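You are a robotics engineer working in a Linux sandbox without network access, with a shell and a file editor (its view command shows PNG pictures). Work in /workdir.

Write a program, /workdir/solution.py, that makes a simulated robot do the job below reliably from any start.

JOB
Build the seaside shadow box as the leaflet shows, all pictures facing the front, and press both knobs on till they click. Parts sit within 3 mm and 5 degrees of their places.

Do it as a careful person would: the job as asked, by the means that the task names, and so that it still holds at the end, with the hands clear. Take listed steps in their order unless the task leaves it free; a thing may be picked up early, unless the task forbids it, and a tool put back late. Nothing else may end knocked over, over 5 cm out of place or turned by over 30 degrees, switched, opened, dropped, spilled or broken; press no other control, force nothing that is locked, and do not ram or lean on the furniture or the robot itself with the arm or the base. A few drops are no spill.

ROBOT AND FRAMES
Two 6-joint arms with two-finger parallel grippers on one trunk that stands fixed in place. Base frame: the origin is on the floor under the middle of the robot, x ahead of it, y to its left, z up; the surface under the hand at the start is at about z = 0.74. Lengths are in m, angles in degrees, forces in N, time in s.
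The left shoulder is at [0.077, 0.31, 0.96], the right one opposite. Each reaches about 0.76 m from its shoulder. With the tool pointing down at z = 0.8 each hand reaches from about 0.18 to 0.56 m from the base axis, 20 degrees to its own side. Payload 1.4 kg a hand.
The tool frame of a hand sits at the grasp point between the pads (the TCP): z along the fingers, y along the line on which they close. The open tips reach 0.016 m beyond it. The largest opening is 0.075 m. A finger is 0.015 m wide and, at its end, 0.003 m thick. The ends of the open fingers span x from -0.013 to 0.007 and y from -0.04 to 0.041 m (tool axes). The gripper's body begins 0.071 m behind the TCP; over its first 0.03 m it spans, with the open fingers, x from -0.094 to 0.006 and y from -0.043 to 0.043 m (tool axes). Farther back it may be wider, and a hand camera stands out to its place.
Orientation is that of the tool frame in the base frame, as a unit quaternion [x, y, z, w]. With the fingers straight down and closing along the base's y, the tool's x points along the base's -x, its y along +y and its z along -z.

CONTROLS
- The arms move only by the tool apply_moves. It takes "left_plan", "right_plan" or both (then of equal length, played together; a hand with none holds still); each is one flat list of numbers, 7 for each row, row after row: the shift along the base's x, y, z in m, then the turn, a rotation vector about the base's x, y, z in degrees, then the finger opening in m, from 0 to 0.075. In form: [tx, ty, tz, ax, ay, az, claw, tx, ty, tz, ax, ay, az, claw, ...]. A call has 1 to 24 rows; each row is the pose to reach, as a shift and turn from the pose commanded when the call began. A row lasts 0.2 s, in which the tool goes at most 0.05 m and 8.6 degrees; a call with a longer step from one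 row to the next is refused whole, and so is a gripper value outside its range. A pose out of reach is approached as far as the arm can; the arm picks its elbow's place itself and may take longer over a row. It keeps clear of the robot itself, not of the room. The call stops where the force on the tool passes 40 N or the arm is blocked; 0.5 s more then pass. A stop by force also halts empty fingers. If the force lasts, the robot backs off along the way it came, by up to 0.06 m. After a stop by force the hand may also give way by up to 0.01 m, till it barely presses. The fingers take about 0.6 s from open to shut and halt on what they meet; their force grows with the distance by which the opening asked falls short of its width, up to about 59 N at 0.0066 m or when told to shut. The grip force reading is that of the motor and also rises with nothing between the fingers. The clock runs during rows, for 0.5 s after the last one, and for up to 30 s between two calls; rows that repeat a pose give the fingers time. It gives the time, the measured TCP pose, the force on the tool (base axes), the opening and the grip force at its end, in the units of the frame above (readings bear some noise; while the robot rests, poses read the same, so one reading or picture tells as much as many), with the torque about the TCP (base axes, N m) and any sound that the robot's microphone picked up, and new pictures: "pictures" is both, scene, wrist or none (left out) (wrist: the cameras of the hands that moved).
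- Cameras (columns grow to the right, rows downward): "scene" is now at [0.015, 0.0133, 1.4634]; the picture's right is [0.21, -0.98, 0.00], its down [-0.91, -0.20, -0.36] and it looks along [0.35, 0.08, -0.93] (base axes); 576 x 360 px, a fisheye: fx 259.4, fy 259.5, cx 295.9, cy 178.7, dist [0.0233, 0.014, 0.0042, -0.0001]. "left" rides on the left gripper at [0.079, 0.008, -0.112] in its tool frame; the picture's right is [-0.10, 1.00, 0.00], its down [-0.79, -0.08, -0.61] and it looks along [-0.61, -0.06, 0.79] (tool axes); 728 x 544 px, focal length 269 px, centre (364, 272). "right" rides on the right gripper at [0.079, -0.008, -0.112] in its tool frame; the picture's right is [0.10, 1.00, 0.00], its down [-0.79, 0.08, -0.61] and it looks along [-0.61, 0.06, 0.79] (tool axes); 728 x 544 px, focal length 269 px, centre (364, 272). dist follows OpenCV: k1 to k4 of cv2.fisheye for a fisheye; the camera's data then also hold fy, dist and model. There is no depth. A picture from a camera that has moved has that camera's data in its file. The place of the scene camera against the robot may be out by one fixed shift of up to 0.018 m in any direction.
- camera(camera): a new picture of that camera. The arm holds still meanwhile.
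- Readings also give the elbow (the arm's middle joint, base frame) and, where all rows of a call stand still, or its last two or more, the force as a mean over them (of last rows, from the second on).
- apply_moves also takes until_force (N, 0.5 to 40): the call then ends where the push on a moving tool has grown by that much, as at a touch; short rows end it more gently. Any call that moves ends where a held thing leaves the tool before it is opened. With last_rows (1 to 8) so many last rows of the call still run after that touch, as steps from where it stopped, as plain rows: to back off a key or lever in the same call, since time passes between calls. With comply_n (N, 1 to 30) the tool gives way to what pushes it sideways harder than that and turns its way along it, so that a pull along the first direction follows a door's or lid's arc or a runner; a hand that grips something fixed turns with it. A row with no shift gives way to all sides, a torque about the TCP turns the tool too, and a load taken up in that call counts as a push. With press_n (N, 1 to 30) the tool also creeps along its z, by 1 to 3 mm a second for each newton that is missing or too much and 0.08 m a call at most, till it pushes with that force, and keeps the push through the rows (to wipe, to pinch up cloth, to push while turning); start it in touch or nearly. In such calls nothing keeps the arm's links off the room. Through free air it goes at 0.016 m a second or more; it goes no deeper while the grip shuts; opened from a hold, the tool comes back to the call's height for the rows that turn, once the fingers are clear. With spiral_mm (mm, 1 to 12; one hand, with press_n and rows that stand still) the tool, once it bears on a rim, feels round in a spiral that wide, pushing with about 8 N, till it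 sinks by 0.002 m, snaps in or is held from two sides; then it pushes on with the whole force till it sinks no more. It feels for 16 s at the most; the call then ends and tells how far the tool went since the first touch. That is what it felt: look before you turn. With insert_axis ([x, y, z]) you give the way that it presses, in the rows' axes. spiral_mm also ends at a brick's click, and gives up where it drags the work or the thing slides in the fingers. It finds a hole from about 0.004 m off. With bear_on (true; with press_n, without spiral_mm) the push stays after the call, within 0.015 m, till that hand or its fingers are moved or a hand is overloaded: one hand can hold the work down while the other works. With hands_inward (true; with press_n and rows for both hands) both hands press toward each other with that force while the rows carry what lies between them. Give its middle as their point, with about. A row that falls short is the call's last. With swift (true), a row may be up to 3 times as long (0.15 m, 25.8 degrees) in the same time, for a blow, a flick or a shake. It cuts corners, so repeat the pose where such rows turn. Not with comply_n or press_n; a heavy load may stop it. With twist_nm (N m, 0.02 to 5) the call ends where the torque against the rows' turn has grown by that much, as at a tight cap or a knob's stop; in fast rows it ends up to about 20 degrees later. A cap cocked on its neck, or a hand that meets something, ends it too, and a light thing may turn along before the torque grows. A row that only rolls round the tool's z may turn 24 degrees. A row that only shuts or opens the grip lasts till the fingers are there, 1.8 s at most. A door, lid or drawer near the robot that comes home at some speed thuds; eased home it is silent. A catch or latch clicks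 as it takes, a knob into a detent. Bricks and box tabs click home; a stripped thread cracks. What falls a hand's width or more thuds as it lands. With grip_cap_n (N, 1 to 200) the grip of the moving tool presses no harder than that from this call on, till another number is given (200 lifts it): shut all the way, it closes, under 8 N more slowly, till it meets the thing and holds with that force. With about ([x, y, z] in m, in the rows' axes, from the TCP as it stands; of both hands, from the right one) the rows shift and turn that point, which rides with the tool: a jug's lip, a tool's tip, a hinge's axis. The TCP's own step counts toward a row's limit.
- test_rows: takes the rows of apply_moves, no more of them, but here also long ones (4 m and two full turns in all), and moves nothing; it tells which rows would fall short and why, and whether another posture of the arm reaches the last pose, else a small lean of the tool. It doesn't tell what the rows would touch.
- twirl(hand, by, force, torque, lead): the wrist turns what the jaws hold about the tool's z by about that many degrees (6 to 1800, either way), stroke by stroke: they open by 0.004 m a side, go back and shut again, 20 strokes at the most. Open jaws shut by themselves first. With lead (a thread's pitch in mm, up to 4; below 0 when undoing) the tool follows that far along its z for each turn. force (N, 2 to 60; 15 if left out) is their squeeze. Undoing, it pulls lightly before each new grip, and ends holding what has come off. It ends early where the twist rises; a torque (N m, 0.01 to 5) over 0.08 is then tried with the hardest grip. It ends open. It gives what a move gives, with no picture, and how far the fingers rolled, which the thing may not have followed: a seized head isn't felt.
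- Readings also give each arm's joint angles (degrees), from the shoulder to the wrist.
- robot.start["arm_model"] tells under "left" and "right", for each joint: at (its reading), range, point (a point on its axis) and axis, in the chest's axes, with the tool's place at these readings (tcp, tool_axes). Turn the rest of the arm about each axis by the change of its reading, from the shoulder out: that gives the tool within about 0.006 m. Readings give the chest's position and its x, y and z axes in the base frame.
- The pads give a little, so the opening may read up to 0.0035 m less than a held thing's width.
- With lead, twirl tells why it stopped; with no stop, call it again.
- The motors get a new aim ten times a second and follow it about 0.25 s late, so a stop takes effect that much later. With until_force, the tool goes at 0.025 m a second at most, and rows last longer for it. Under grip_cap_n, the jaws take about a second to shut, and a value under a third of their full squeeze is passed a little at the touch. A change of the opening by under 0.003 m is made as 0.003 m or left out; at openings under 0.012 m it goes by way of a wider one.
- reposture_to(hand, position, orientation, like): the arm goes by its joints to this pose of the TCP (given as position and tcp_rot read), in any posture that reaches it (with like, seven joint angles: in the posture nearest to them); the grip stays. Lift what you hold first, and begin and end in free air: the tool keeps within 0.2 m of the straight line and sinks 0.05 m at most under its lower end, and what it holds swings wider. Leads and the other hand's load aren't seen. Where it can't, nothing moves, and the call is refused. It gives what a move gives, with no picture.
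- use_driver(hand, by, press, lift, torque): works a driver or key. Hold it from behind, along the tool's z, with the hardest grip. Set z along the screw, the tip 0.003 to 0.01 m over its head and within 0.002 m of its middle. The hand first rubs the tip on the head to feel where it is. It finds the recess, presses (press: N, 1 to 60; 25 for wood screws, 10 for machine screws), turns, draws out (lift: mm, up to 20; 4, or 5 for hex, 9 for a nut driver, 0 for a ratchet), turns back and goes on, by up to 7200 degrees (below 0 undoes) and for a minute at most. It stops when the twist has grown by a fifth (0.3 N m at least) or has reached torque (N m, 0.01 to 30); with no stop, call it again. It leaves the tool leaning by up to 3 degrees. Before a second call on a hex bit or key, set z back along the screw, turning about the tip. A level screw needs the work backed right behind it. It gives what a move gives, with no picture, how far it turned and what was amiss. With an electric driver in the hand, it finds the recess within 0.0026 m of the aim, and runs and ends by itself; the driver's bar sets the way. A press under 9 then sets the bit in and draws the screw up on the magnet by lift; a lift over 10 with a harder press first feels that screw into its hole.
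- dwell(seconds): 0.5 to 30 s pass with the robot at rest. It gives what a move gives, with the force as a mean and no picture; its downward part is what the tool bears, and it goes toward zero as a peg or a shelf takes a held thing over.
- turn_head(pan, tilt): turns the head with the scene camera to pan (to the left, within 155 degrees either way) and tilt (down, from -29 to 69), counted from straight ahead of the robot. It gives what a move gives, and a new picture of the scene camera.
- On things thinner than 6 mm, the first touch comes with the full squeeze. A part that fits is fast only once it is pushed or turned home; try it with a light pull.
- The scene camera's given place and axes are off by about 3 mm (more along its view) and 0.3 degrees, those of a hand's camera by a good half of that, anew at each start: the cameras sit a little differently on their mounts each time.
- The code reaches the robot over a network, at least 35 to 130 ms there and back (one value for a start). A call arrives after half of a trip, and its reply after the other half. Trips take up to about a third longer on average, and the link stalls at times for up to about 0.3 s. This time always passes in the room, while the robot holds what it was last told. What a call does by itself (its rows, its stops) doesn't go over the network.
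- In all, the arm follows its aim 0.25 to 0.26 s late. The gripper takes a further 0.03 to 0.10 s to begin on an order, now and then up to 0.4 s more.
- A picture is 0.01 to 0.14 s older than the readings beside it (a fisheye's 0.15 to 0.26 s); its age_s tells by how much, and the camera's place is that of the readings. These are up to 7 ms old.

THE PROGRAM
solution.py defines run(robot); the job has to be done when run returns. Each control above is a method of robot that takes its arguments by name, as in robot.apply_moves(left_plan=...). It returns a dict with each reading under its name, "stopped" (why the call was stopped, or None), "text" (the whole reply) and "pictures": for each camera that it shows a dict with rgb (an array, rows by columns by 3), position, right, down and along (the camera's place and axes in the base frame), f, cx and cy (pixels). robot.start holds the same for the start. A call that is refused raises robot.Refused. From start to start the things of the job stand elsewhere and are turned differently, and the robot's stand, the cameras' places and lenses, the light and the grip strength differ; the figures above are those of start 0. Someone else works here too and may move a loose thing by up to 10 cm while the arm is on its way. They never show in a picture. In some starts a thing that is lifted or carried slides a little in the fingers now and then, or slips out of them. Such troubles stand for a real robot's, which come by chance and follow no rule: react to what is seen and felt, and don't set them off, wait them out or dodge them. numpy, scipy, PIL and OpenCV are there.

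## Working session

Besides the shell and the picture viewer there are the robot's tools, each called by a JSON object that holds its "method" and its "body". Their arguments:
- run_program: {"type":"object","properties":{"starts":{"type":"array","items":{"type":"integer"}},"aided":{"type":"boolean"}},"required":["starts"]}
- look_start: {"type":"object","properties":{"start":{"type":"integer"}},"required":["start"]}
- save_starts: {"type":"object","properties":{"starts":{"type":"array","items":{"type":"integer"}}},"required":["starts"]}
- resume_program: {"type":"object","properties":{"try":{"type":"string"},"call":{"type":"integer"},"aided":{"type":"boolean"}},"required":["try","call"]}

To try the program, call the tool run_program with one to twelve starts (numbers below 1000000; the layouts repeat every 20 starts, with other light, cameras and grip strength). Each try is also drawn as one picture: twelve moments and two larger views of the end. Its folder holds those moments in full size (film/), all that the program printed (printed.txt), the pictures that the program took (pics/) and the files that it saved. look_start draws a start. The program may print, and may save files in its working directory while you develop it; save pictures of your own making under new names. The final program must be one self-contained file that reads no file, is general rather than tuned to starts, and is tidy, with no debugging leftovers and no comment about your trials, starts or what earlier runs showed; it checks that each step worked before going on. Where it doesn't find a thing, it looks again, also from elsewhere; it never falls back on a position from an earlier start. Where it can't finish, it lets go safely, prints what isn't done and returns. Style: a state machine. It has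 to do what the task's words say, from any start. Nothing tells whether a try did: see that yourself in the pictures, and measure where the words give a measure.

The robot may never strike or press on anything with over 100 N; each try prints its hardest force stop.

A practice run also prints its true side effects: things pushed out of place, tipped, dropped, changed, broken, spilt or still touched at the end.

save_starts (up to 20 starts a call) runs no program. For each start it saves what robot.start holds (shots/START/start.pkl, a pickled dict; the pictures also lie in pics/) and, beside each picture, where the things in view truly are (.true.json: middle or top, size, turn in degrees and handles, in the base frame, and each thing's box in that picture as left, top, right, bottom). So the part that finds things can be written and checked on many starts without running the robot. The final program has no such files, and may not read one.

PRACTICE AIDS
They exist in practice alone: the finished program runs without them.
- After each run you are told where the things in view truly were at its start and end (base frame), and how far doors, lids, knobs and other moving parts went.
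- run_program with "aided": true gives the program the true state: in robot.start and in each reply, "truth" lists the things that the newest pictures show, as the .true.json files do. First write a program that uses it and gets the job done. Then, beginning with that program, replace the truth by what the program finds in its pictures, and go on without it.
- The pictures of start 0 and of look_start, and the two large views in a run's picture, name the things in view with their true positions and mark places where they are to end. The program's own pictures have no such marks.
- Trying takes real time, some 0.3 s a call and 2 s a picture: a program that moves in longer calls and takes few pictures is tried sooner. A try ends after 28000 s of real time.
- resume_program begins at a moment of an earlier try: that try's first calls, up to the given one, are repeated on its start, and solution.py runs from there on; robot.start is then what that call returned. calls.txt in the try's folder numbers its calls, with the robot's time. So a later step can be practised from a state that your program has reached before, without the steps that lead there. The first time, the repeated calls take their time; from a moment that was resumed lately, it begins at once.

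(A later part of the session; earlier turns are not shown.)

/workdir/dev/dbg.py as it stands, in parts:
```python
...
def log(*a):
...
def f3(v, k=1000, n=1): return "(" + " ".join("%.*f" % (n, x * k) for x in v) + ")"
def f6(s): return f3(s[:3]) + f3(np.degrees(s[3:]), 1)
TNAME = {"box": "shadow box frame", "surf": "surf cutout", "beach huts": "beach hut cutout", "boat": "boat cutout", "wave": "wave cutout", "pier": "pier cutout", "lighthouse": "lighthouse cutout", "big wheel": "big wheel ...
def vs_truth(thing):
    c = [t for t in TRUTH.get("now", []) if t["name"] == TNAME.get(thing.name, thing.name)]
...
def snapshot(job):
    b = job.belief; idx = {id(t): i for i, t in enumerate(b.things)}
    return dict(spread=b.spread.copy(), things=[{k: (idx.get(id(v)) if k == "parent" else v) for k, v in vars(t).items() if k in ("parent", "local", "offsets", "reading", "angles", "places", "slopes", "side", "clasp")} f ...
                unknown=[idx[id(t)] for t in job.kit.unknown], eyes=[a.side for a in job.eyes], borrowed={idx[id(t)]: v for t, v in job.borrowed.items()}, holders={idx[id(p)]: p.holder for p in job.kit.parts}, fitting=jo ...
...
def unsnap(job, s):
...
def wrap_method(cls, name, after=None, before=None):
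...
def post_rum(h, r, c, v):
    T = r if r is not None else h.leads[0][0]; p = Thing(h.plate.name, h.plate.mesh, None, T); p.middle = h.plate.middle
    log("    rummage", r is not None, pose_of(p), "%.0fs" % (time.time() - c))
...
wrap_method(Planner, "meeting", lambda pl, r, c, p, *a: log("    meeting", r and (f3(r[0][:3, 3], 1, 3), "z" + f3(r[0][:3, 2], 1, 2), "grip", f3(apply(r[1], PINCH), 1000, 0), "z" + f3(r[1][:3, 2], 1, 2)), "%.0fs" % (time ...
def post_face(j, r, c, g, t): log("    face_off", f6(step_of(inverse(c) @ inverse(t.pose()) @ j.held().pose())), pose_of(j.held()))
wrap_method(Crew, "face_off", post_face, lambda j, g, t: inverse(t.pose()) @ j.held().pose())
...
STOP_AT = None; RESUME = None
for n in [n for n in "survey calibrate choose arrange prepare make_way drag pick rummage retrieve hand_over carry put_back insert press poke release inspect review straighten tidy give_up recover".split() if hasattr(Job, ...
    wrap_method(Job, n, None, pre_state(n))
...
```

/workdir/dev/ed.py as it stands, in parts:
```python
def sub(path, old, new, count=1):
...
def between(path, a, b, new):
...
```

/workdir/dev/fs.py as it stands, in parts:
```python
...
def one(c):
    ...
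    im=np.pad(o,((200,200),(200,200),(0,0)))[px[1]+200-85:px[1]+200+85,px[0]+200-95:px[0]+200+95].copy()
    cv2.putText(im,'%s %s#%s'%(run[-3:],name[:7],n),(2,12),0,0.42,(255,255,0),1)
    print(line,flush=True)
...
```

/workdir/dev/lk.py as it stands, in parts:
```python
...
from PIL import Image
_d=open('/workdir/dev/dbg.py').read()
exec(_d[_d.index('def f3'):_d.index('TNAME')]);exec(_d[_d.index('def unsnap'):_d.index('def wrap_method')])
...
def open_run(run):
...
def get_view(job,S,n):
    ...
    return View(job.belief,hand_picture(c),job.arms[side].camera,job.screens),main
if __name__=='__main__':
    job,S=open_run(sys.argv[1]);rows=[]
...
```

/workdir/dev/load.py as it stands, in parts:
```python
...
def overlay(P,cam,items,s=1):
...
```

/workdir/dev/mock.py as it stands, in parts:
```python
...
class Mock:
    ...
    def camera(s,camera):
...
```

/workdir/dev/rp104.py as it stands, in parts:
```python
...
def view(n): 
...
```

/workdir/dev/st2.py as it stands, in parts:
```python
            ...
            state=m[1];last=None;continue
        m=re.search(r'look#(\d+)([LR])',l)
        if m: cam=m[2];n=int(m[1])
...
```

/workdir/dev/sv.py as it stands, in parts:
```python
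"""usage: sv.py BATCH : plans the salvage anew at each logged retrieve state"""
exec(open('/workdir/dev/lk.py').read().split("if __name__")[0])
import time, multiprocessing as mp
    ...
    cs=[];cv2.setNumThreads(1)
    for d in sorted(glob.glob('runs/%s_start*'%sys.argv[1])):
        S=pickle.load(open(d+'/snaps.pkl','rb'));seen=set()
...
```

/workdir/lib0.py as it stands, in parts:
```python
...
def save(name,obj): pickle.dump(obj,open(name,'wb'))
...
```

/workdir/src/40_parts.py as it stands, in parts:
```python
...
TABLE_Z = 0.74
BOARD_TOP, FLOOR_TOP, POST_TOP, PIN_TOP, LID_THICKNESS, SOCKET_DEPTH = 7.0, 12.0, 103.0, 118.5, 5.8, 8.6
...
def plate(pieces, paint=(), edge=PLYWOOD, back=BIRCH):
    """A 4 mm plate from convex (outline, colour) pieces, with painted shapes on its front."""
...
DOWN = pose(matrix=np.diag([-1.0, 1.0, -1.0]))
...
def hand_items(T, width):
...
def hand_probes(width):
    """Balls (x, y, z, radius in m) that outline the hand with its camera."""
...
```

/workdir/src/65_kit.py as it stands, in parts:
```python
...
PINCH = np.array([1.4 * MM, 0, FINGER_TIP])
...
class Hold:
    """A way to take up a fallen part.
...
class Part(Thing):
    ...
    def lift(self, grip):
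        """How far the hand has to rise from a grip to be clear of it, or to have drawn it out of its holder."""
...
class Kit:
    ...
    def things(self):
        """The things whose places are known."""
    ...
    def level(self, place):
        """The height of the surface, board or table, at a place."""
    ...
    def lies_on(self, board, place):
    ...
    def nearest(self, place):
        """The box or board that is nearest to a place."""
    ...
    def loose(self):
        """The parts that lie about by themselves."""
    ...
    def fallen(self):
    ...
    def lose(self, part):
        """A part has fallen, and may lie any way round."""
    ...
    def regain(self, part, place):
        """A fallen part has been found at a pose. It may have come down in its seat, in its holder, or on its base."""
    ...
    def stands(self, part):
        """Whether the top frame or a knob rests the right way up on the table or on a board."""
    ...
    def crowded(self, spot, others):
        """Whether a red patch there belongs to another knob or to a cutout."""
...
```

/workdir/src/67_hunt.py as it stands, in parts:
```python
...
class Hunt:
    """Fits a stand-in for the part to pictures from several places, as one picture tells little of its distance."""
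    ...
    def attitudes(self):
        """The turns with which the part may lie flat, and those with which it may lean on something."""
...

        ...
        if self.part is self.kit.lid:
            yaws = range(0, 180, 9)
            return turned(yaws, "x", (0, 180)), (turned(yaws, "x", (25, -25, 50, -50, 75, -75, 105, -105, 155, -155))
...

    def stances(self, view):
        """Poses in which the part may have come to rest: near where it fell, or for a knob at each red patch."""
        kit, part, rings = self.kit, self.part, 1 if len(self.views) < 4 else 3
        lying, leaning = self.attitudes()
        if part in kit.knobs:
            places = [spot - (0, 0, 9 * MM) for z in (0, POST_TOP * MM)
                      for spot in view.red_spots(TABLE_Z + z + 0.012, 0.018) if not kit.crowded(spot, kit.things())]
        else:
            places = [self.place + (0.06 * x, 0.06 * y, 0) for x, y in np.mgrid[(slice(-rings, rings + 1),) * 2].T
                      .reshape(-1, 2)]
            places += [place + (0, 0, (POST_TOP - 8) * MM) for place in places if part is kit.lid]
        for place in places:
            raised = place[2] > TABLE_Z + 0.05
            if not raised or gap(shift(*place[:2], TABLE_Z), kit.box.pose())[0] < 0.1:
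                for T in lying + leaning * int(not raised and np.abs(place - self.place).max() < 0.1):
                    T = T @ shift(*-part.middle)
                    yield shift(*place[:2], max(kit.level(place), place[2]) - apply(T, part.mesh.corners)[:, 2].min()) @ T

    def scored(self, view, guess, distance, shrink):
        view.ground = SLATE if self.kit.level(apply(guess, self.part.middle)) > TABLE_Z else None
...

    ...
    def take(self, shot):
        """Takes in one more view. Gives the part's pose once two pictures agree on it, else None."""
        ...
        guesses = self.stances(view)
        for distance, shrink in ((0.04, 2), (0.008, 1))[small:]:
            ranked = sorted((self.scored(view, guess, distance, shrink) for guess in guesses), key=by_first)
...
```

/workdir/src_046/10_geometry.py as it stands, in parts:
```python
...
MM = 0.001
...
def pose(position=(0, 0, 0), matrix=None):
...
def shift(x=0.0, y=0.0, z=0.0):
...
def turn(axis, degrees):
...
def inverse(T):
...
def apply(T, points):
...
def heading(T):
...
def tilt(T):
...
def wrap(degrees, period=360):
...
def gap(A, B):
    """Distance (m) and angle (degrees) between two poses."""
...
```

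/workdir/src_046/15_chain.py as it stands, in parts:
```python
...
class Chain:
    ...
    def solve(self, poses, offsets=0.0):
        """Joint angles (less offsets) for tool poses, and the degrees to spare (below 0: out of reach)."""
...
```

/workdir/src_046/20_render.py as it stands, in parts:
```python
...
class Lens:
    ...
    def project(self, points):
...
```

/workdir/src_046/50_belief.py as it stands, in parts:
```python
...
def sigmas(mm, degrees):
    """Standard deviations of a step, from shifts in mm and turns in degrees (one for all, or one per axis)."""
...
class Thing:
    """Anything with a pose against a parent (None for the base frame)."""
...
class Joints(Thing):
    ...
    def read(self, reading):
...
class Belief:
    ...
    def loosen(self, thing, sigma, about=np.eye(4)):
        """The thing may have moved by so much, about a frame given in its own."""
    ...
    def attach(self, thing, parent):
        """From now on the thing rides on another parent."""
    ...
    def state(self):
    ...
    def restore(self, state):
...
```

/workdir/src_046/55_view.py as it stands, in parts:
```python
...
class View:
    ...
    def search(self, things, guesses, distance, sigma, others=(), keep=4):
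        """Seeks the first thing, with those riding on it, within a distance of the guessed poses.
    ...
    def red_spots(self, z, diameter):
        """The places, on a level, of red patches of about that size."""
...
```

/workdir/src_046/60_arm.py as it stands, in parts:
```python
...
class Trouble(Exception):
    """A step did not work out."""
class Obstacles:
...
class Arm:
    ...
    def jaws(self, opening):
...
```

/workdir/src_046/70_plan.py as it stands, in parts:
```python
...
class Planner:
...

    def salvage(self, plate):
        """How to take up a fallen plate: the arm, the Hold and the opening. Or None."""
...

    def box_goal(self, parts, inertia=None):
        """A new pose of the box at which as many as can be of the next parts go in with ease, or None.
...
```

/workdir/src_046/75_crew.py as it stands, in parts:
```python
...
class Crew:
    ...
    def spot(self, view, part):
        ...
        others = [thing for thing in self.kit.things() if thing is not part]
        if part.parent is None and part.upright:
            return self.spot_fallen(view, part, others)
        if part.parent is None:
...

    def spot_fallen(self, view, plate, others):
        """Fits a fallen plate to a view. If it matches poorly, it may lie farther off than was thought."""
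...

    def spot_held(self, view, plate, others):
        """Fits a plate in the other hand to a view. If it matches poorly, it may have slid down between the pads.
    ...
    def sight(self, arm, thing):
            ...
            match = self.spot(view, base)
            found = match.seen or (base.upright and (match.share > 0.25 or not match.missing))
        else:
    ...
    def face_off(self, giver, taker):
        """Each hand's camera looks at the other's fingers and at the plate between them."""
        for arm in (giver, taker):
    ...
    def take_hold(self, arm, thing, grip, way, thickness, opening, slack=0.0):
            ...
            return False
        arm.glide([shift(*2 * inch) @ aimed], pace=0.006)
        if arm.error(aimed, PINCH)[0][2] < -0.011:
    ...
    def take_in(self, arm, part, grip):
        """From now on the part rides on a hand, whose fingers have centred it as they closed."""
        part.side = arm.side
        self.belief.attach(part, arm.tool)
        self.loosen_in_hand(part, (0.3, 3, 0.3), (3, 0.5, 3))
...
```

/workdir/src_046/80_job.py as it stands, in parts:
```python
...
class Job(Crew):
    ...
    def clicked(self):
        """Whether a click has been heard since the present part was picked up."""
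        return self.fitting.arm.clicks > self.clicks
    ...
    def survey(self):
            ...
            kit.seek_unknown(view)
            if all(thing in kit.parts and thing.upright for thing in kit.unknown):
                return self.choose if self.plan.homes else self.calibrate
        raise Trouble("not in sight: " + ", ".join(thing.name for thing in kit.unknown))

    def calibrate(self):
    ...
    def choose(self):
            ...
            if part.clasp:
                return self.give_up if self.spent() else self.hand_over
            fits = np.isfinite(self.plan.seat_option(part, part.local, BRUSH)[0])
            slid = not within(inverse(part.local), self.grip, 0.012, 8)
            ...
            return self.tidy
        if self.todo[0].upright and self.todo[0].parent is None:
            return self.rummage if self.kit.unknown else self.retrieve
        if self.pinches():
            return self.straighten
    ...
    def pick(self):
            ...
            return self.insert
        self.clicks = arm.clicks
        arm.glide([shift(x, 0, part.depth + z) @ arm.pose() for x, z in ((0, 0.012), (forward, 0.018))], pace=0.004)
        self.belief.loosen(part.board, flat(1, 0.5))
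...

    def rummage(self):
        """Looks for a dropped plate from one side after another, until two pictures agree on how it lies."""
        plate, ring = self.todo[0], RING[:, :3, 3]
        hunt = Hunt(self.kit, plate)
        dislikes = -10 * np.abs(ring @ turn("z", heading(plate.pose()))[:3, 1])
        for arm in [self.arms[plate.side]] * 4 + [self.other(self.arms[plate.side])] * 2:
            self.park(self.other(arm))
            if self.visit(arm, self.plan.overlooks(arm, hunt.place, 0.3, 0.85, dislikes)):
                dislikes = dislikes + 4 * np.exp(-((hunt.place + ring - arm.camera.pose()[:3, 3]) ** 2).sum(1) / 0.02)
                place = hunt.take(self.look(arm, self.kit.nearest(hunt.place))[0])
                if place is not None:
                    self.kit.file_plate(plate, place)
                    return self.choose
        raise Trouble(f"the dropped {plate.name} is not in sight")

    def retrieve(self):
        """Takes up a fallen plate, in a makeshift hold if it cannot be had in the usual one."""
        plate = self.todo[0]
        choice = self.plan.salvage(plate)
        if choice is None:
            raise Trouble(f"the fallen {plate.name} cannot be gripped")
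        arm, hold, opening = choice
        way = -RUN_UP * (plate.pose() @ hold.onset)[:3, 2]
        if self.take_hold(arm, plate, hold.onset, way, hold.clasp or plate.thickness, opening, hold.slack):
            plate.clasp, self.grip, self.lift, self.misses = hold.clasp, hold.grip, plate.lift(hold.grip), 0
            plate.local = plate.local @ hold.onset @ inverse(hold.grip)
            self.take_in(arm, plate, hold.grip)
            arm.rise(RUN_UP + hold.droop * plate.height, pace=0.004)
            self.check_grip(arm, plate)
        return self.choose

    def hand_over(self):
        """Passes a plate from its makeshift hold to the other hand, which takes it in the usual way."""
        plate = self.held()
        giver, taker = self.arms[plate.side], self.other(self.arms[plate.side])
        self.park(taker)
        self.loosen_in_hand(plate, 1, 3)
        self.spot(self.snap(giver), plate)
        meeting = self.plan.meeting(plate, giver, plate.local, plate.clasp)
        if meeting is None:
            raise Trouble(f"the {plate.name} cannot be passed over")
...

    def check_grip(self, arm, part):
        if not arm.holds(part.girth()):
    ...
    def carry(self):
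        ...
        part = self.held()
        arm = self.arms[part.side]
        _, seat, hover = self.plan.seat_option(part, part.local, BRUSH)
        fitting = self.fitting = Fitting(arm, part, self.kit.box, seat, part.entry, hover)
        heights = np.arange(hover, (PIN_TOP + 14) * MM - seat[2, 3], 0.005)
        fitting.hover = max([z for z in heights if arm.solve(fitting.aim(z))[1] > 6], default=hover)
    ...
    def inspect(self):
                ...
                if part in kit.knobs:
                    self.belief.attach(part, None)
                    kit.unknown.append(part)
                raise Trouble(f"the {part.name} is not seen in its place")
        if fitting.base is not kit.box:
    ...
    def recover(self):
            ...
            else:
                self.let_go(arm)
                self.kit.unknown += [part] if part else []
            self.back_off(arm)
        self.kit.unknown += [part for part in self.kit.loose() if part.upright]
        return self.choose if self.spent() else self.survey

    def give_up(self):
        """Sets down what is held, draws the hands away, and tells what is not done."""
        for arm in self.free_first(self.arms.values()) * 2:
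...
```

```bash
cd /workdir && cat > /tmp/e1.py <<'EOF'
exec(open('/workdir/dev/ed.py').read())
between('67_hunt.py','    def stances(self, view):','    def scored(','''    def stances(self, view):
        """Poses in which the part may have come to rest: near where it fell, or for a knob at each red patch."""
        kit, part, steps = self.kit, self.part, (range(-1, 2) if len(self.views) < 4 else range(-3, 4))
        lying, leaning = self.attitudes()
        if part in kit.knobs:
            places = [spot - (0, 0, 12 * MM) for z in (0, POST_TOP * MM)
                      for spot in view.red_spots(TABLE_Z + z + 0.015, 0.018) if not kit.crowded(spot, kit.things())]
        else:
            places = [self.place + (0.06 * x, 0.06 * y, 0) for x in steps for y in steps]
            places += [place + (0, 0, (POST_TOP - 8) * MM) for place in places if part is kit.lid]
        for place in places:
            raised, floor = place[2] > TABLE_Z + 0.05, max(kit.level(place), place[2])
            if not raised or gap(shift(*place[:2], TABLE_Z), kit.box.pose())[0] < 0.1:
                for T in lying + leaning * int(not raised and np.abs(place - self.place).max() < 0.1):
                    T = T @ shift(*-part.middle)
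                    yield shift(*place[:2], floor - apply(T, part.mesh.corners)[:, 2].min()) @ T

''')
between('70_plan.py','    def salvage(self, plate):','    def box_goal(','''    def salvage(self, part):
        """How to take up a fallen part: the arm, the Hold and the opening. Or None."""
        obstacles, found = self.obstacles(without=[part]), []
        usual = [part.grips[number] for number in {option[0] for option in self.seating(part)}]
        holds = [Hold(turned @ grip, awkward) for grip, awkward in usual for turned in part.turns] + part.holds
        tools = part.pose() @ [hold.onset for hold in holds]
        lifted = np.array([shift(z=RUN_UP + hold.droop * part.height) for hold in holds]) @ tools
        ways = np.stack([tools, tools @ shift(z=-RUN_UP / 2), tools @ shift(z=-RUN_UP), lifted], 1)
        for arm in self.arms.values():
            spare = arm.solve(ways)[1].min(1)
            for k in np.flatnonzero((spare > 3) & (tools[:, 2, 2] < 0)):
                hold, width = holds[k], holds[k].clasp or part.thickness
                inner = obstacles.clearance(ways[k, 0], hand_probes(width))
                for play in (6 * MM, 9 * MM, 14 * MM, 20 * MM) * int(inner > -BRUSH):
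                    opening = min(width + hold.slack + play, arm.WIDEST)
                    clearance = min(inner, *(obstacles.clearance(T, hand_probes(opening)) for T in ways[k, :3]))
                    cost = hold.awkward + strain(clearance + BRUSH, spare[k]) + 0.03 / (opening - width - hold.slack)
                    found.append((cost, arm, hold, opening))
        tried, sequel = [], self.perch if part in self.kit.knobs else self.meeting
        for cost, arm, hold, opening in sorted(found, key=by_first):
            if np.isfinite(cost) and len(tried) < 30 and (arm, hold) not in tried:
                tried.append((arm, hold))
                if not hold.clasp or sequel(part, arm, inverse(hold.grip), hold.clasp) is not None:
                    return arm, hold, opening
        return None

    def meeting(self, part, giver, held, width):
        """Where a part can be passed over in the air: the giver's tool pose and the taker's grip. Or None."""
        taker, grips, hand = self.other(giver), {}, hand_probes(part.thickness + WIDE_GAP)
        giving = Obstacles(hand_items(inverse(held), width) + hand_items(inverse(held), width + WIDE_GAP / 2))
        for (number, tools, seating), k in itertools.product(self.seating(part, False), range(len(part.turns))):
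            grip, awkward = part.turns[k] @ part.grips[number][0], part.grips[number][1]
            clearance = min(giving.clearance(grip @ shift(z=-back), hand) for back in (0, 0.03, 0.06))
            if clearance > 5 * MM:
                seated = strain(seating, taker.solve(self.kit.box.pose() @ tools)[1].min(), 3)
                option = awkward + 0.04 / clearance + min(seated, 15), grip
                grips[number, k] = min(grips.get((number, k), option), option, key=by_first)
        middle = np.mean([home[1, 3] for home in self.homes.values()])
        places = shift(y=middle / 2) @ MID_AIR @ held
        angles, spare = giver.solve(places @ inverse(held))
        places, angles, spare = places[spare > 10], angles[spare > 10], spare[spare > 10]
        obstacles, loaded = self.obstacles(without=[part]), with_load(part, held)
        for _, grip in sorted(grips.values(), key=by_first)[:12]:
            ways = places[:, None] @ [grip, grip @ shift(z=-2 * RUN_UP)]
            others, least = taker.solve(ways)
            least = np.minimum(least.min(1), spare)
            for k in np.argsort(-least)[:min((least > 10).sum(), 40)]:
                balls, tool = giver.balls(angles[k]), places[k] @ inverse(held)
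                gaps = [obstacles.clearance(tool, loaded), *(obstacles.clearance(T, hand) for T in ways[k])]
                near, far = (taker.balls(joints) for joints in others[k])
                bodies = apart(balls[balls[:, 3] > 0], near[near[:, 3] > 0])
                if min(gaps) > 0.03 and apart(balls, far) > 0.05 and bodies > 0.02:
                    return tool, grip
        return None

    def perch(self, knob, arm, held, width):
        """The tool pose that sets down a knob, held askew, as near to upright as can be. Or None.

        It then drops onto its base; or onto its side, if it lay on its head.
        """
        obstacles, hand, found = self.obstacles(without=[knob]), hand_probes(width + 12 * MM), []
        spots = [apply(knob.board.pose(), (x, -0.06, 0)) for x in (-0.03, -0.07, 0.01)]
        spots += [knob.pose()[:3, 3] + (x, y, 0) for x in (0, -0.05, 0.05) for y in (0, -0.05, 0.05)]
        leaned = [turn("y", lean) @ DOWN @ pose(matrix=held[:3, :3]) for lean in range(-45, 46, 5)]
        turned = [turn("z", yaw) @ T @ shift(*-knob.middle) for T in leaned for yaw in range(0, 360, 20)
                  if tilt(T) < max(32, tilt(knob.pose()) - 55)]
        turned = [shift(z=-apply(T, knob.mesh.corners)[:, 2].min()) @ T for T in turned]
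        for spot in spots * bool(turned):
            place = shift(*spot[:2], self.kit.level(spot))
            if obstacles.clearance(place, np.array([[0, 0, 0.035, 0]])) > 0.034 and spot[0] > DECK_EDGE + 0.08:
                tools = place @ turned @ inverse(held)
                spare = np.minimum(arm.solve(tools)[1], arm.solve(shift(z=0.03) @ tools)[1])
                found += [(tilt(T) / 5 + strain(1, least, 4), tool) for T, tool, least in zip(turned, tools, spare)]
        return next((tool for cost, tool in sorted(found, key=by_first)
                     if np.isfinite(cost) and obstacles.clearance(tool, hand) > MM), None)

''')
sub('75_crew.py','''        if part.parent is None and part.upright:
            return self.spot_fallen(view, part, others)''','''        if part.fallen:
            return self.spot_fallen(view, part, others)''')
between('75_crew.py','    def spot_fallen(','    def spot_held(','''    def spot_fallen(self, view, part, others):
        """Fits a fallen part to a view. If it matches poorly, it may lie farther off than was thought."""
        before = self.belief.state()
        best = -1, None, before
        for doubt, toll in ((0.3, 0), (5, 0.15)):
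            if best[0] < 0.55:
                self.belief.restore(before)
                self.belief.loosen(part, sigmas(doubt, doubt), shift(*part.middle))
                match = view.study([part], others)[part]
                best = max(best, (match.share - toll, match, self.belief.state()), key=by_first)
        self.belief.restore(best[2])
        return best[1]

''')
sub('75_crew.py','(base.upright and (match.share','(base.fallen and (match.share')
sub('75_crew.py','        part.side = arm.side\n','        part.side, part.fallen = arm.side, False\n')
sub('75_crew.py','at the plate between them','at the part between them')
sub('80_job.py','''            if all(thing in kit.parts and thing.upright for thing in kit.unknown):
                return self.choose if self.plan.homes else self.calibrate
        raise Trouble("not in sight: " + ", ".join(thing.name for thing in kit.unknown))
''','''            if all(thing in kit.fallen() for thing in kit.unknown):
                return self.choose if self.plan.homes else self.calibrate
        if not self.plan.homes or any(thing not in kit.parts for thing in kit.unknown):
            raise Trouble("not in sight: " + ", ".join(thing.name for thing in kit.unknown))
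        for part in kit.unknown:
            kit.lose(part)
        return self.choose
''')
sub('80_job.py','''                return self.give_up if self.spent() else self.hand_over
''','''                return self.give_up if self.spent() else self.stand_up if part in self.kit.knobs else self.hand_over
''')
sub('80_job.py','''        if self.todo[0].upright and self.todo[0].parent is None:
            return self.rummage if self.kit.unknown else self.retrieve
''','''        if self.todo[0].fallen:
            return self.rummage if self.todo[0] in self.kit.unknown else self.retrieve
''')
sub('80_job.py','''        self.clicks = arm.clicks
        arm.glide''','''        arm.glide''')
between('80_job.py','    def rummage(self):','    def check_grip(','''    def rummage(self):
        """Looks for a dropped part from one side after another, until two pictures agree on how it lies.

        If the top frame or a knob is not found so, it is sought all over the table once more.
        """
        part, kit, ring = self.todo[0], self.kit, RING[:, :3, 3]
        hunt, own, distance = Hunt(kit, part), self.arms[part.side], 0.22 if part in kit.knobs else 0.3
        dislikes = -10 * part.upright * np.abs(ring @ turn("z", heading(part.pose()))[:3, 1])
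        for arm in [own] * 4 + [self.other(own)] * 2:
            self.park(self.other(arm))
            if self.visit(arm, self.plan.overlooks(arm, hunt.place, distance, 0.85, dislikes)):
                dislikes = dislikes + 4 * np.exp(-((hunt.place + ring - arm.camera.pose()[:3, 3]) ** 2).sum(1) / 0.02)
                place = hunt.take(self.look(arm, kit.nearest(hunt.place))[0])
                if place is not None:
                    kit.regain(part, place)
                    if kit.stands(part):
                        at_home = part.side == "right" and kit.lies_on(part.board, place[:3, 3])
                        part.fallen = not at_home and np.isinf(self.plan.pick_costs(part).min())
                    return self.choose
        part.fallen = part.upright
        raise Trouble(f"the dropped {part.name} is not in sight")

    def retrieve(self):
        """Takes up a fallen part, in a makeshift hold if it cannot be had in the usual one."""
        part = self.todo[0]
        choice = self.plan.salvage(part)
        if choice is None:
            raise Trouble(f"the fallen {part.name} cannot be gripped")
        arm, hold, opening = choice
        way = -RUN_UP * (part.pose() @ hold.onset)[:3, 2]
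        if self.take_hold(arm, part, hold.onset, way, hold.clasp or part.thickness, opening, hold.slack):
            part.clasp, self.grip, self.lift, self.misses = hold.clasp, hold.grip, part.lift(hold.grip), 0
            part.local = part.local @ hold.onset @ inverse(hold.grip)
            self.take_in(arm, part, hold.grip)
            arm.rise(RUN_UP + hold.droop * part.height, pace=0.004)
            self.check_grip(arm, part)
        return self.choose

    def hand_over(self):
        """Passes a part from its makeshift hold to the other hand, which takes it in the usual way."""
        part = self.held()
        giver, taker = self.arms[part.side], self.other(self.arms[part.side])
        self.park(taker)
        self.loosen_in_hand(part, 1, 3)
        self.spot(self.snap(giver), part)
        meeting = self.plan.meeting(part, giver, part.local, part.clasp)
        if meeting is None:
            raise Trouble(f"the {part.name} cannot be passed over")
        tool, self.grip = meeting
        self.travel(giver, tool)
        self.check_grip(giver, part)
        self.travel(taker, part.pose() @ self.grip @ shift(z=-2 * RUN_UP), part.thickness + WIDE_GAP)
        for back in (RUN_UP, 0):
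            taker.glide([part.pose() @ self.grip @ shift(z=-back)], pace=0.006)
            self.face_off(giver, taker)
            taker.settle(part.pose() @ self.grip @ shift(z=-back), PINCH, sigmas(1, 1), 5)
        taker.jaws(0.0)
        leaver = giver if taker.holds(part.thickness) else taker
        opening = (part.clasp if leaver is giver else part.thickness) + WIDE_GAP / 2
        if leaver is giver:
            part.clasp, self.lift = None, part.lift(self.grip)
            self.take_in(taker, part, self.grip)
        leaver.jaws(opening)
        leaver.glide([leaver.pose() @ shift(z=-RUN_UP)], pace=0.006)
        self.check_grip(self.other(leaver), part)
        return self.choose

    def stand_up(self):
        """Sets a knob down from its makeshift hold, with the hand leaning so far that the knob drops onto its base."""
        knob = self.held()
        arm = self.arms[knob.side]
        tool = self.plan.perch(knob, arm, knob.local, knob.clasp)
        if tool is None:
            raise Trouble(f"the {knob.name} cannot be stood up")
        self.travel(arm, shift(z=0.03) @ tool)
        self.look(arm, self.kit.nearest(tool[:3, 3]))
        self.check_grip(arm, knob)
        arm.glide([shift(z=4 * MM) @ tool], pace=0.005)
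        arm.settle(shift(z=MM) @ tool, PINCH, sigmas((4, 4, 1), 3), 3)
        self.let_go(arm)
        self.kit.lose(knob)
        arm.glide([arm.pose() @ shift(z=-RUN_UP)], pace=0.006)
        return self.choose

''')
sub('80_job.py','''        arm = self.arms[part.side]
        _, seat, hover = self.plan.seat_option(part, part.local, BRUSH)
''','''        arm = self.arms[part.side]
        self.clicks = arm.clicks
        _, seat, hover = self.plan.seat_option(part, part.local, BRUSH)
''')
sub('80_job.py','since the present part was picked up','since the present part was brought to the box')
sub('80_job.py','''                    self.belief.attach(part, None)
                    kit.unknown.append(part)
''','''                    kit.lose(part)
''')
sub('80_job.py','''                self.let_go(arm)
                self.kit.unknown += [part] if part else []
            self.back_off(arm)
        self.kit.unknown += [part for part in self.kit.loose() if part.upright]
''','''                self.let_go(arm)
                if part:
                    self.kit.lose(part)
            self.back_off(arm)
        for part in self.kit.loose():
            if part.fallen or (self.troubles > 1 and self.plan.homes and part in self.todo[:1]):
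                self.kit.lose(part)
''')
sub('/workdir/dev/dbg.py','Thing(h.plate.name, h.plate.mesh, None, T); p.middle = h.plate.middle','Thing(h.part.name, h.part.mesh, None, T); p.middle = h.part.middle')
sub('/workdir/dev/dbg.py','T = r if r is not None else h.leads[0][0];','T = r if r is not None else h.leads[0][0] if h.leads else h.dropped;')
sub('/workdir/dev/dbg.py','"side", "clasp")','"side", "clasp", "fallen")')
sub('/workdir/dev/dbg.py','retrieve hand_over carry','retrieve hand_over stand_up carry')
sub('/workdir/dev/dbg.py','def post_face(','''wrap_method(Planner, "perch", lambda pl, r, c, p, a, held, w: log("    perch", r is not None and (f3(r[:3, 3], 1, 3), "z" + f3(r[:3, 2], 1, 2), "tilt %.0f" % tilt(r @ held)), "%.0fs" % (time.time() - c)), lambda *a: time.time())
def post_face(''')
EOF
python3 /tmp/e1.py && ./build.sh dev/dbg.py && awk 'length>120' src/*.py; cat dev/load.py; ls runs | grep 046; grep -h "FELL\|DROP" runs/046_start23[1345789]/log.txt runs/046_start240/log.txt | cut -c1-220 | head -60
```

```text
3333 solution.py
import sys,pickle,time,glob,os
sys.path.insert(0,'/workdir');sys.path.insert(0,'/workdir/dev')
for f in sorted(glob.glob('/workdir/src/*.py')): exec(compile(open(f).read(),f,'exec'))
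from mont import mont,zoom
from truth import truth
np.set_printoptions(precision=2,suppress=True,linewidth=200)
def overlay(P,cam,items,s=1):
    lens=P.lens.scaled(s);col,own,near=render(items,cam,lens,2)
    im=cv2.resize(P.rgb,(lens.width,lens.height),interpolation=cv2.INTER_CUBIC)
    e=cv2.Canny(col,30,60)>0;im[e]=(im[e]*0.35+np.array([0,255,0])*0.65).astype(np.uint8);return im
def shot(s): return pickle.load(open(f'/workdir/shots/{s}/start.pkl','rb'))
046_start231
046_start232
046_start233
046_start234
046_start235
046_start236
046_start237
046_start238
046_start239
046_start240
 472  832 DROP top frame share 0.26 (0.375 -0.275 0.870)
 477  837 FELL top frame {'name': 'top frame', 'centre': [0.369, -0.279, 0.767], 'size': [0.176, 0.124, 0.028], 'yaw': 148.0, 'tilt': 5, 'foot_top_z': [0.747, 0.786]}
 488  853 DROP top frame share 0.51 (0.384 -0.184 0.887)
 494  858 FELL top frame {'name': 'top frame', 'centre': [0.381, -0.21, 0.761], 'size': [0.176, 0.124, 0.028], 'yaw': 173.0, 'tilt': 4, 'foot_top_z': [0.742, 0.781]}
 536  916 DROP front knob share 0.60 (0.421 -0.125 0.877)
 542  922 FELL front knob {'name': 'corner knob', 'centre': [0.421, -0.195, 0.749], 'size': [0.018, 0.018, 0.017], 'yaw': -172.0, 'tilt': 90, 'foot_top_z': [0.737, 0.761]}
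 554  940 DROP front knob share 0.54 (0.441 -0.088 0.883)
 560  946 FELL front knob {'name': 'corner knob', 'centre': [0.432, -0.126, 0.749], 'size': [0.018, 0.018, 0.017], 'yaw': 162.0, 'tilt': 90, 'foot_top_z': [0.736, 0.762]}
 561  948 FELL front knob {'name': 'corner knob', 'centre': [0.432, -0.126, 0.749], 'size': [0.018, 0.018, 0.017], 'yaw': 162.0, 'tilt': 90, 'foot_top_z': [0.736, 0.762]}
 562  949 FELL front knob {'name': 'corner knob', 'centre': [0.432, -0.126, 0.749], 'size': [0.018, 0.018, 0.017], 'yaw': 162.0, 'tilt': 90, 'foot_top_z': [0.736, 0.762]}
 563  950 FELL front knob {'name': 'corner knob', 'centre': [0.432, -0.126, 0.749], 'size': [0.018, 0.018, 0.017], 'yaw': 162.0, 'tilt': 90, 'foot_top_z': [0.736, 0.762]}
 565  952 FELL front knob {'name': 'corner knob', 'centre': [0.432, -0.126, 0.749], 'size': [0.018, 0.018, 0.017], 'yaw': 162.0, 'tilt': 90, 'foot_top_z': [0.736, 0.762]}
 567  955 FELL front knob {'name': 'corner knob', 'centre': [0.432, -0.126, 0.749], 'size': [0.018, 0.018, 0.017], 'yaw': 162.0, 'tilt': 90, 'foot_top_z': [0.736, 0.762]}
 613 1022 FELL back knob {'name': 'corner knob', 'centre': [0.396, 0.065, 0.859], 'size': [0.018, 0.018, 0.017], 'yaw': -144.0, 'tilt': 0, 'foot_top_z': [0.851, 0.868]}
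 614 1023 FELL back knob {'name': 'corner knob', 'centre': [0.396, 0.065, 0.859], 'size': [0.018, 0.018, 0.017], 'yaw': -144.0, 'tilt': 0, 'foot_top_z': [0.851, 0.868]}
 615 1024 FELL back knob {'name': 'corner knob', 'centre': [0.396, 0.065, 0.859], 'size': [0.018, 0.018, 0.017], 'yaw': -144.0, 'tilt': 0, 'foot_top_z': [0.851, 0.868]}
 617 1027 FELL back knob {'name': 'corner knob', 'centre': [0.396, 0.065, 0.859], 'size': [0.018, 0.018, 0.017], 'yaw': -144.0, 'tilt': 0, 'foot_top_z': [0.851, 0.868]}
 619 1030 FELL back knob {'name': 'corner knob', 'centre': [0.396, 0.065, 0.859], 'size': [0.018, 0.018, 0.017], 'yaw': -144.0, 'tilt': 0, 'foot_top_z': [0.851, 0.868]}
 623 1035 FELL back knob {'name': 'corner knob', 'centre': [0.432, -0.126, 0.749], 'size': [0.018, 0.018, 0.017], 'yaw': 162.0, 'tilt': 90, 'foot_top_z': [0.736, 0.762]}
 636 1053 FELL back knob {'name': 'corner knob', 'centre': [0.396, 0.065, 0.859], 'size': [0.018, 0.018, 0.017], 'yaw': -144.0, 'tilt': 0, 'foot_top_z': [0.851, 0.868]}
 637 1055 FELL back knob {'name': 'corner knob', 'centre': [0.396, 0.065, 0.859], 'size': [0.018, 0.018, 0.017], 'yaw': -144.0, 'tilt': 0, 'foot_top_z': [0.851, 0.868]}
 638 1056 FELL back knob {'name': 'corner knob', 'centre': [0.396, 0.065, 0.859], 'size': [0.018, 0.018, 0.017], 'yaw': -144.0, 'tilt': 0, 'foot_top_z': [0.851, 0.868]}
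 640 1058 FELL back knob {'name': 'corner knob', 'centre': [0.396, 0.065, 0.859], 'size': [0.018, 0.018, 0.017], 'yaw': -144.0, 'tilt': 0, 'foot_top_z': [0.851, 0.868]}
 642 1061 FELL back knob {'name': 'corner knob', 'centre': [0.396, 0.065, 0.859], 'size': [0.018, 0.018, 0.017], 'yaw': -144.0, 'tilt': 0, 'foot_top_z': [0.851, 0.868]}
 646 1066 FELL back knob {'name': 'corner knob', 'centre': [0.432, -0.126, 0.749], 'size': [0.018, 0.018, 0.017], 'yaw': 162.0, 'tilt': 90, 'foot_top_z': [0.736, 0.762]}
 658 1083 FELL back knob {'name': 'corner knob', 'centre': [0.396, 0.065, 0.859], 'size': [0.018, 0.018, 0.017], 'yaw': -144.0, 'tilt': 0, 'foot_top_z': [0.851, 0.868]}
 659 1084 FELL back knob {'name': 'corner knob', 'centre': [0.396, 0.065, 0.859], 'size': [0.018, 0.018, 0.017], 'yaw': -144.0, 'tilt': 0, 'foot_top_z': [0.851, 0.868]}
 660 1085 FELL back knob {'name': 'corner knob', 'centre': [0.396, 0.065, 0.859], 'size': [0.018, 0.018, 0.017], 'yaw': -144.0, 'tilt': 0, 'foot_top_z': [0.851, 0.868]}
 662 1088 FELL back knob {'name': 'corner knob', 'centre': [0.396, 0.065, 0.859], 'size': [0.018, 0.018, 0.017], 'yaw': -144.0, 'tilt': 0, 'foot_top_z': [0.851, 0.868]}
 664 1090 FELL back knob {'name': 'corner knob', 'centre': [0.396, 0.065, 0.859], 'size': [0.018, 0.018, 0.017], 'yaw': -144.0, 'tilt': 0, 'foot_top_z': [0.851, 0.868]}
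 668 1096 FELL back knob {'name': 'corner knob', 'centre': [0.432, -0.126, 0.749], 'size': [0.018, 0.018, 0.017], 'yaw': 162.0, 'tilt': 90, 'foot_top_z': [0.736, 0.762]}
 678 1110 FELL back knob {'name': 'corner knob', 'centre': [0.432, -0.126, 0.749], 'size': [0.018, 0.018, 0.017], 'yaw': 162.0, 'tilt': 90, 'foot_top_z': [0.736, 0.762]}
 679 1111 FELL back knob {'name': 'corner knob', 'centre': [0.432, -0.126, 0.749], 'size': [0.018, 0.018, 0.017], 'yaw': 162.0, 'tilt': 90, 'foot_top_z': [0.736, 0.762]}
 680 1112 FELL back knob {'name': 'corner knob', 'centre': [0.432, -0.126, 0.749], 'size': [0.018, 0.018, 0.017], 'yaw': 162.0, 'tilt': 90, 'foot_top_z': [0.736, 0.762]}
 682 1114 FELL back knob {'name': 'corner knob', 'centre': [0.432, -0.126, 0.749], 'size': [0.018, 0.018, 0.017], 'yaw': 162.0, 'tilt': 90, 'foot_top_z': [0.736, 0.762]}
 684 1117 FELL back knob {'name': 'corner knob', 'centre': [0.432, -0.126, 0.749], 'size': [0.018, 0.018, 0.017], 'yaw': 162.0, 'tilt': 90, 'foot_top_z': [0.736, 0.762]}
 688 1122 FELL back knob {'name': 'corner knob', 'centre': [0.432, -0.126, 0.749], 'size': [0.018, 0.018, 0.017], 'yaw': 162.0, 'tilt': 90, 'foot_top_z': [0.736, 0.762]}
 714 1149 FELL back knob {'name': 'corner knob', 'centre': [0.43, -0.124, 0.749], 'size': [0.018, 0.018, 0.017], 'yaw': 168.0, 'tilt': 90, 'foot_top_z': [0.737, 0.761]}
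 715 1150 FELL back knob {'name': 'corner knob', 'centre': [0.43, -0.124, 0.749], 'size': [0.018, 0.018, 0.017], 'yaw': 168.0, 'tilt': 90, 'foot_top_z': [0.737, 0.761]}
 716 1152 FELL back knob {'name': 'corner knob', 'centre': [0.43, -0.124, 0.749], 'size': [0.018, 0.018, 0.017], 'yaw': 168.0, 'tilt': 90, 'foot_top_z': [0.737, 0.761]}
 718 1155 FELL back knob {'name': 'corner knob', 'centre': [0.43, -0.124, 0.749], 'size': [0.018, 0.018, 0.017], 'yaw': 168.0, 'tilt': 90, 'foot_top_z': [0.737, 0.761]}
 720 1157 FELL back knob {'name': 'corner knob', 'centre': [0.43, -0.124, 0.749], 'size': [0.018, 0.018, 0.017], 'yaw': 168.0, 'tilt': 90, 'foot_top_z': [0.737, 0.761]}
 724 1163 FELL back knob {'name': 'corner knob', 'centre': [0.43, -0.124, 0.749], 'size': [0.018, 0.018, 0.017], 'yaw': 168.0, 'tilt': 90, 'foot_top_z': [0.737, 0.761]}
 469  854 DROP top frame share 0.76 (0.336 0.010 0.907)
 475  861 FELL top frame {'name': 'top frame', 'centre': [0.336, -0.023, 0.858], 'size': [0.176, 0.124, 0.028], 'yaw': 83.0, 'tilt': 1, 'foot_top_z': [0.843, 0.873]}
 478  872 DROP top frame share 0.82 (0.375 -0.116 0.903)
 484  878 FELL top frame {'name': 'top frame', 'centre': [0.352, -0.166, 0.805], 'size': [0.176, 0.124, 0.028], 'yaw': -163.0, 'tilt': 73, 'foot_top_z': [0.741, 0.87]}
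 485  882 FELL top frame {'name': 'top frame', 'centre': [0.352, -0.166, 0.805], 'size': [0.176, 0.124, 0.028], 'yaw': -163.0, 'tilt': 73, 'foot_top_z': [0.741, 0.87]}
 486  884 FELL top frame {'name': 'top frame', 'centre': [0.352, -0.166, 0.805], 'size': [0.176, 0.124, 0.028], 'yaw': -163.0, 'tilt': 73, 'foot_top_z': [0.741, 0.87]}
 487  886 FELL top frame {'name': 'top frame', 'centre': [0.352, -0.166, 0.805], 'size': [0.176, 0.124, 0.028], 'yaw': -163.0, 'tilt': 73, 'foot_top_z': [0.741, 0.87]}
 489  890 FELL top frame {'name': 'top frame', 'centre': [0.352, -0.166, 0.805], 'size': [0.176, 0.124, 0.028], 'yaw': -163.0, 'tilt': 73, 'foot_top_z': [0.741, 0.87]}
 500  910 FELL top frame {'name': 'top frame', 'centre': [0.352, -0.166, 0.805], 'size': [0.176, 0.124, 0.028], 'yaw': -163.0, 'tilt': 73, 'foot_top_z': [0.741, 0.87]}
 501  912 FELL top frame {'name': 'top frame', 'centre': [0.352, -0.166, 0.805], 'size': [0.176, 0.124, 0.028], 'yaw': -163.0, 'tilt': 73, 'foot_top_z': [0.741, 0.87]}
 502  915 FELL top frame {'name': 'top frame', 'centre': [0.352, -0.166, 0.805], 'size': [0.176, 0.124, 0.028], 'yaw': -163.0, 'tilt': 73, 'foot_top_z': [0.741, 0.87]}
 504  920 FELL top frame {'name': 'top frame', 'centre': [0.352, -0.166, 0.805], 'size': [0.176, 0.124, 0.028], 'yaw': -163.0, 'tilt': 73, 'foot_top_z': [0.741, 0.87]}
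 516  942 FELL top frame {'name': 'top frame', 'centre': [0.352, -0.166, 0.805], 'size': [0.176, 0.124, 0.028], 'yaw': -163.0, 'tilt': 73, 'foot_top_z': [0.741, 0.87]}
 517  944 FELL top frame {'name': 'top frame', 'centre': [0.352, -0.166, 0.805], 'size': [0.176, 0.124, 0.028], 'yaw': -163.0, 'tilt': 73, 'foot_top_z': [0.741, 0.87]}
 518  946 FELL top frame {'name': 'top frame', 'centre': [0.352, -0.166, 0.805], 'size': [0.176, 0.124, 0.028], 'yaw': -163.0, 'tilt': 73, 'foot_top_z': [0.741, 0.87]}
 520  951 FELL top frame {'name': 'top frame', 'centre': [0.352, -0.166, 0.805], 'size': [0.176, 0.124, 0.028], 'yaw': -163.0, 'tilt': 73, 'foot_top_z': [0.741, 0.87]}
 531  969 FELL top frame {'name': 'top frame', 'centre': [0.352, -0.166, 0.805], 'size': [0.176, 0.124, 0.028], 'yaw': -163.0, 'tilt': 73, 'foot_top_z': [0.741, 0.87]}
```

```bash
cd /workdir && cat > dev/fh.py <<'EOF'
"""usage: fh.py : replays hunts for lid and knobs on hand looks of batch 046"""
exec(open('/workdir/dev/lk.py').read().split("if __name__")[0])
exec(_d[_d.index('TNAME'):_d.index('def vs_truth')])
import re, time, multiprocessing as mp
def cases(batch):
    out=[]
    for d in sorted(glob.glob('runs/%s_start*'%batch)):
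        cur=None
        for l in open(d+'/log.txt'):
            m=re.search(r'^ *(\d+) .* DROP (.*?) share',l)
            if m: cur=[d.split('/')[1],m[2],[],None,int(m[1])];out.append(cur)
            m=re.search(r' FELL (.*?) (\{.*)$',l)
            if m and cur and cur[3] is None: cur[3]=eval(m[2])
            m=re.search(r'look#(\d+)([LR])',l)
            if m and cur and int(m[1]) not in cur[2]: cur[2].append(int(m[1]))
            if cur and ('jaws' in l and cur[2] or 'GIVEUP' in l): cur=None
    return [c for c in out if c[3] and c[3]['centre'][2]>0.7 and len(c[2])>1]
def one(c):
    run,name,looks,t,call=c;job,S=open_run(run);h=None;t0=time.time()
    p=next(x for x in job.kit.parts if x.name==name)
    unsnap(job,next(s for s in S['states'] if s['call']>=call));h=Hunt(job.kit,p)
    for n in looks[:5]:
        v,main=get_view(job,S,n)
        for f,a in main:
            if f=='locate': getattr(job,f)(v,*a)
        if p not in job.kit.unknown: job.kit.unknown.append(p)
        r=h.take(v)
        if r is not None: break
    T=r if r is not None else h.leads[0][0] if h.leads else h.dropped
    b=next((x for x in S['looks'][n]['truth'] if x['name']=='shadow box frame'),None)
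    off=(job.kit.box.pose()[:3,3]-b['centre'])*(1,1,0) if b else 0
    e=apply(T,p.middle)-t['centre']-off
    line='%s %-11s views %d/%d %s err %s tilt %.0f/%d yaw %.0f %.0fs'%(run[-3:],name,len(h.views),len(looks),r is not None,f3(e,1000,0),tilt(T),t['tilt'],wrap(heading(T)-t['yaw'],180),time.time()-t0)
    if r is not None:
        job.kit.lose(p);job.kit.regain(p,r);t0=time.time()
        if p.parent is None and not job.kit.stands(p):
            s=job.plan.salvage(p);line+=' salvage '+str(s and (s[0].side,f3(apply(s[1].grip,PINCH),1000,0),'z'+f3(s[1].grip[:3,2],1,2),s[1].clasp,'%.3f'%s[2]))+' %.0fs'%(time.time()-t0)
    px=v.picture.lens.project(apply(inverse(v.camera.pose()),t['centre']))[0].astype(int).clip(-90,600)
    k=1 if p is job.kit.lid else 3
    o=overlay(v.picture,v.camera.pose(),[(p.mesh,T)],k);px=px*k
    im=np.pad(o,((700,700),(700,700),(0,0)))[px[1]+700-85:px[1]+700+85,px[0]+700-95:px[0]+700+95].copy()
    cv2.putText(im,'%s %s#%s'%(run[-3:],name[:7],n),(2,12),0,0.42,(255,255,0),1)
    print(line,flush=True)
    return (run,name,n,T),im,r is not None and np.linalg.norm(e)<0.006
if __name__=='__main__':
    cs=cases(sys.argv[1]);cv2.setNumThreads(1)
    if len(sys.argv)>2: cs=[c for c in cs if any(x in '%s:%s'%(c[0][-3:],c[1]) for x in sys.argv[2].split(','))]
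    print(len(cs))
    with mp.Pool(os.cpu_count()) as P: R=P.map(one,cs,1)
    print(sum(r[2] for r in R),len(R))
    tiles=[r[1] for r in R];tiles+=[np.zeros_like(tiles[0])]*(-len(tiles)%8)
    Image.fromarray(np.vstack([np.hstack(tiles[i:i+8]) for i in range(0,len(tiles),8)])).save('v/a.png')
EOF
OMP_NUM_THREADS=1 OPENBLAS_NUM_THREADS=1 timeout 570 python3 dev/fh.py 046
```

```text
28
231 top frame   views 2/2 True err (1 0 -1) tilt 5/5 yaw 0 124s
231 top frame   views 2/2 True err (0 -0 -1) tilt 4/4 yaw 0 130s
231 front knob  views 2/2 True err (1 -1 0) tilt 89/90 yaw 0 4s salvage None 1s
231 front knob  views 2/2 False err (339 114 3) tilt 90/90 yaw 89 4s
232 top frame   views 2/2 True err (-0 -1 -1) tilt 6/6 yaw 1 127s
232 front knob  views 2/2 True err (0 -1 2) tilt 3/0 yaw -88 3s
232 front knob  views 2/2 True err (1 -2 0) tilt 2/0 yaw -75 3s
232 top frame   views 2/2 True err (0 -0 -1) tilt 4/4 yaw -0 135s
232 back knob   views 2/2 True err (3 -2 -3) tilt 2/0 yaw 16 3s
232 back knob   views 2/3 True err (-20 45 -3) tilt 0/0 yaw 66 4s
235 top frame   views 2/2 True err (-2 -0 -0) tilt 0/0 yaw 0 131s
235 front knob  views 2/2 False err (-124 149 110) tilt 0/0 yaw -23 3s
235 top frame   views 2/2 True err (-1 -0 -0) tilt 0/0 yaw -0 130s
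235 back knob   views 2/2 False err (340 -181 -108) tilt 90/90 yaw -29 6s
236 top frame   views 2/2 True err (-1 -0 -1) tilt 4/4 yaw -0 113s
236 front knob  views 2/2 True err (0 -2 -0) tilt 1/0 yaw -75 3s
236 front knob  views 2/2 True err (-1 -3 2) tilt 5/0 yaw -83 3s
236 back knob   views 2/2 True err (1 -2 0) tilt 1/0 yaw -47 4s
236 back knob   views 2/2 True err (-1 0 3) tilt 0/0 yaw 78 4s
236 top frame   views 2/2 True err (-0 -0 -1) tilt 4/4 yaw -0 131s
```

```bash
cd /workdir && grep -n "def size" -A4 src/20_render.py; grep -h "DROP\|FELL" runs/046_start232/log.txt | cut -c1-200; cat > /tmp/e2.py <<'EOF'
exec(open('/workdir/dev/ed.py').read())
sub('67_hunt.py','yaws = range(0, 180, 9)','yaws = range(0, 180, 12)')
sub('67_hunt.py','for distance, shrink in ((0.04, 2), (0.008, 1))[small:]:','coarse = 4 if part is self.kit.lid else 2\n        for distance, shrink in ((0.04, coarse), (0.008, coarse // 2))[small:]:')
EOF
python3 /tmp/e2.py; OMP_NUM_THREADS=1 OPENBLAS_NUM_THREADS=1 timeout 570 python3 dev/fh.py 046 233,234,237,238,239,240,231:top
```

```text
67:    def size(self):
68-        return np.ptp(self.packed().corners, axis=0).max()
69-
70-    def packed(self):
71-        if getattr(self, "count", None) != len(self.faces):
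 492  901 DROP top frame share 0.62 (0.381 -0.110 0.907)
 498  907 FELL top frame {'name': 'top frame', 'centre': [0.388, -0.167, 0.764], 'size': [0.176, 0.124, 0.028], 'yaw': 20.0, 'tilt': 6, 'foot_top_z': [0.74, 0.789]}
 509  923 DROP top frame share 0.64 (0.392 -0.090 0.915)
 515  929 FELL top frame {'name': 'top frame', 'centre': [0.401, -0.159, 0.759], 'size': [0.176, 0.124, 0.028], 'yaw': -2.0, 'tilt': 4, 'foot_top_z': [0.74, 0.778]}
 558  985 DROP front knob share 0.57 (0.477 -0.212 0.870)
 564  991 FELL front knob {'name': 'corner knob', 'centre': [0.342, -0.309, 0.756], 'size': [0.018, 0.018, 0.017], 'yaw': -92.0, 'tilt': 0, 'foot_top_z': [0.747, 0.764]}
 576 1006 DROP front knob share 0.28 (0.356 -0.276 0.830)
 581 1011 FELL front knob {'name': 'corner knob', 'centre': [0.35, -0.283, 0.756], 'size': [0.018, 0.018, 0.017], 'yaw': -62.0, 'tilt': 0, 'foot_top_z': [0.747, 0.764]}
 628 1085 DROP back knob share 0.46 (0.385 -0.283 0.843)
 633 1090 FELL back knob {'name': 'corner knob', 'centre': [0.384, -0.306, 0.756], 'size': [0.018, 0.018, 0.017], 'yaw': -67.0, 'tilt': 0, 'foot_top_z': [0.747, 0.764]}
 646 1103 DROP back knob share 0.10 (0.385 -0.305 0.795)
 651 1108 FELL back knob {'name': 'corner knob', 'centre': [0.384, -0.306, 0.756], 'size': [0.018, 0.018, 0.017], 'yaw': -67.0, 'tilt': 0, 'foot_top_z': [0.747, 0.764]}
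10
231 top frame   views 2/2 True err (1 0 -1) tilt 5/5 yaw 0 46s
231 top frame   views 2/2 True err (0 -0 -1) tilt 4/4 yaw 0 48s
237 top frame   views 2/2 True err (0 -1 -0) tilt 6/6 yaw 0 46s
238 top frame   views 2/2 True err (1 -2 -1) tilt 5/5 yaw -0 46s
238 front knob  views 2/2 True err (1 -2 0) tilt 2/0 yaw 61 2s
238 front knob  views 2/2 True err (1 -3 -1) tilt 89/90 yaw -0 3s salvage ('right', '(-0 -2 8)', 'z(0.00 -0.88 -0.47)', 0.018000000000000002, '0.038') 1s
238 back knob   views 2/3 True err (117 -44 -2) tilt 1/90 yaw -19 4s
238 top frame   views 2/2 True err (0 -1 -1) tilt 10/10 yaw 1 48s
239 top frame   views 2/2 True err (-1 -0 -1) tilt 4/4 yaw -0 48s
240 top frame   views 2/2 True err (-0 0 -1) tilt 5/5 yaw 0 43s
9 10
```

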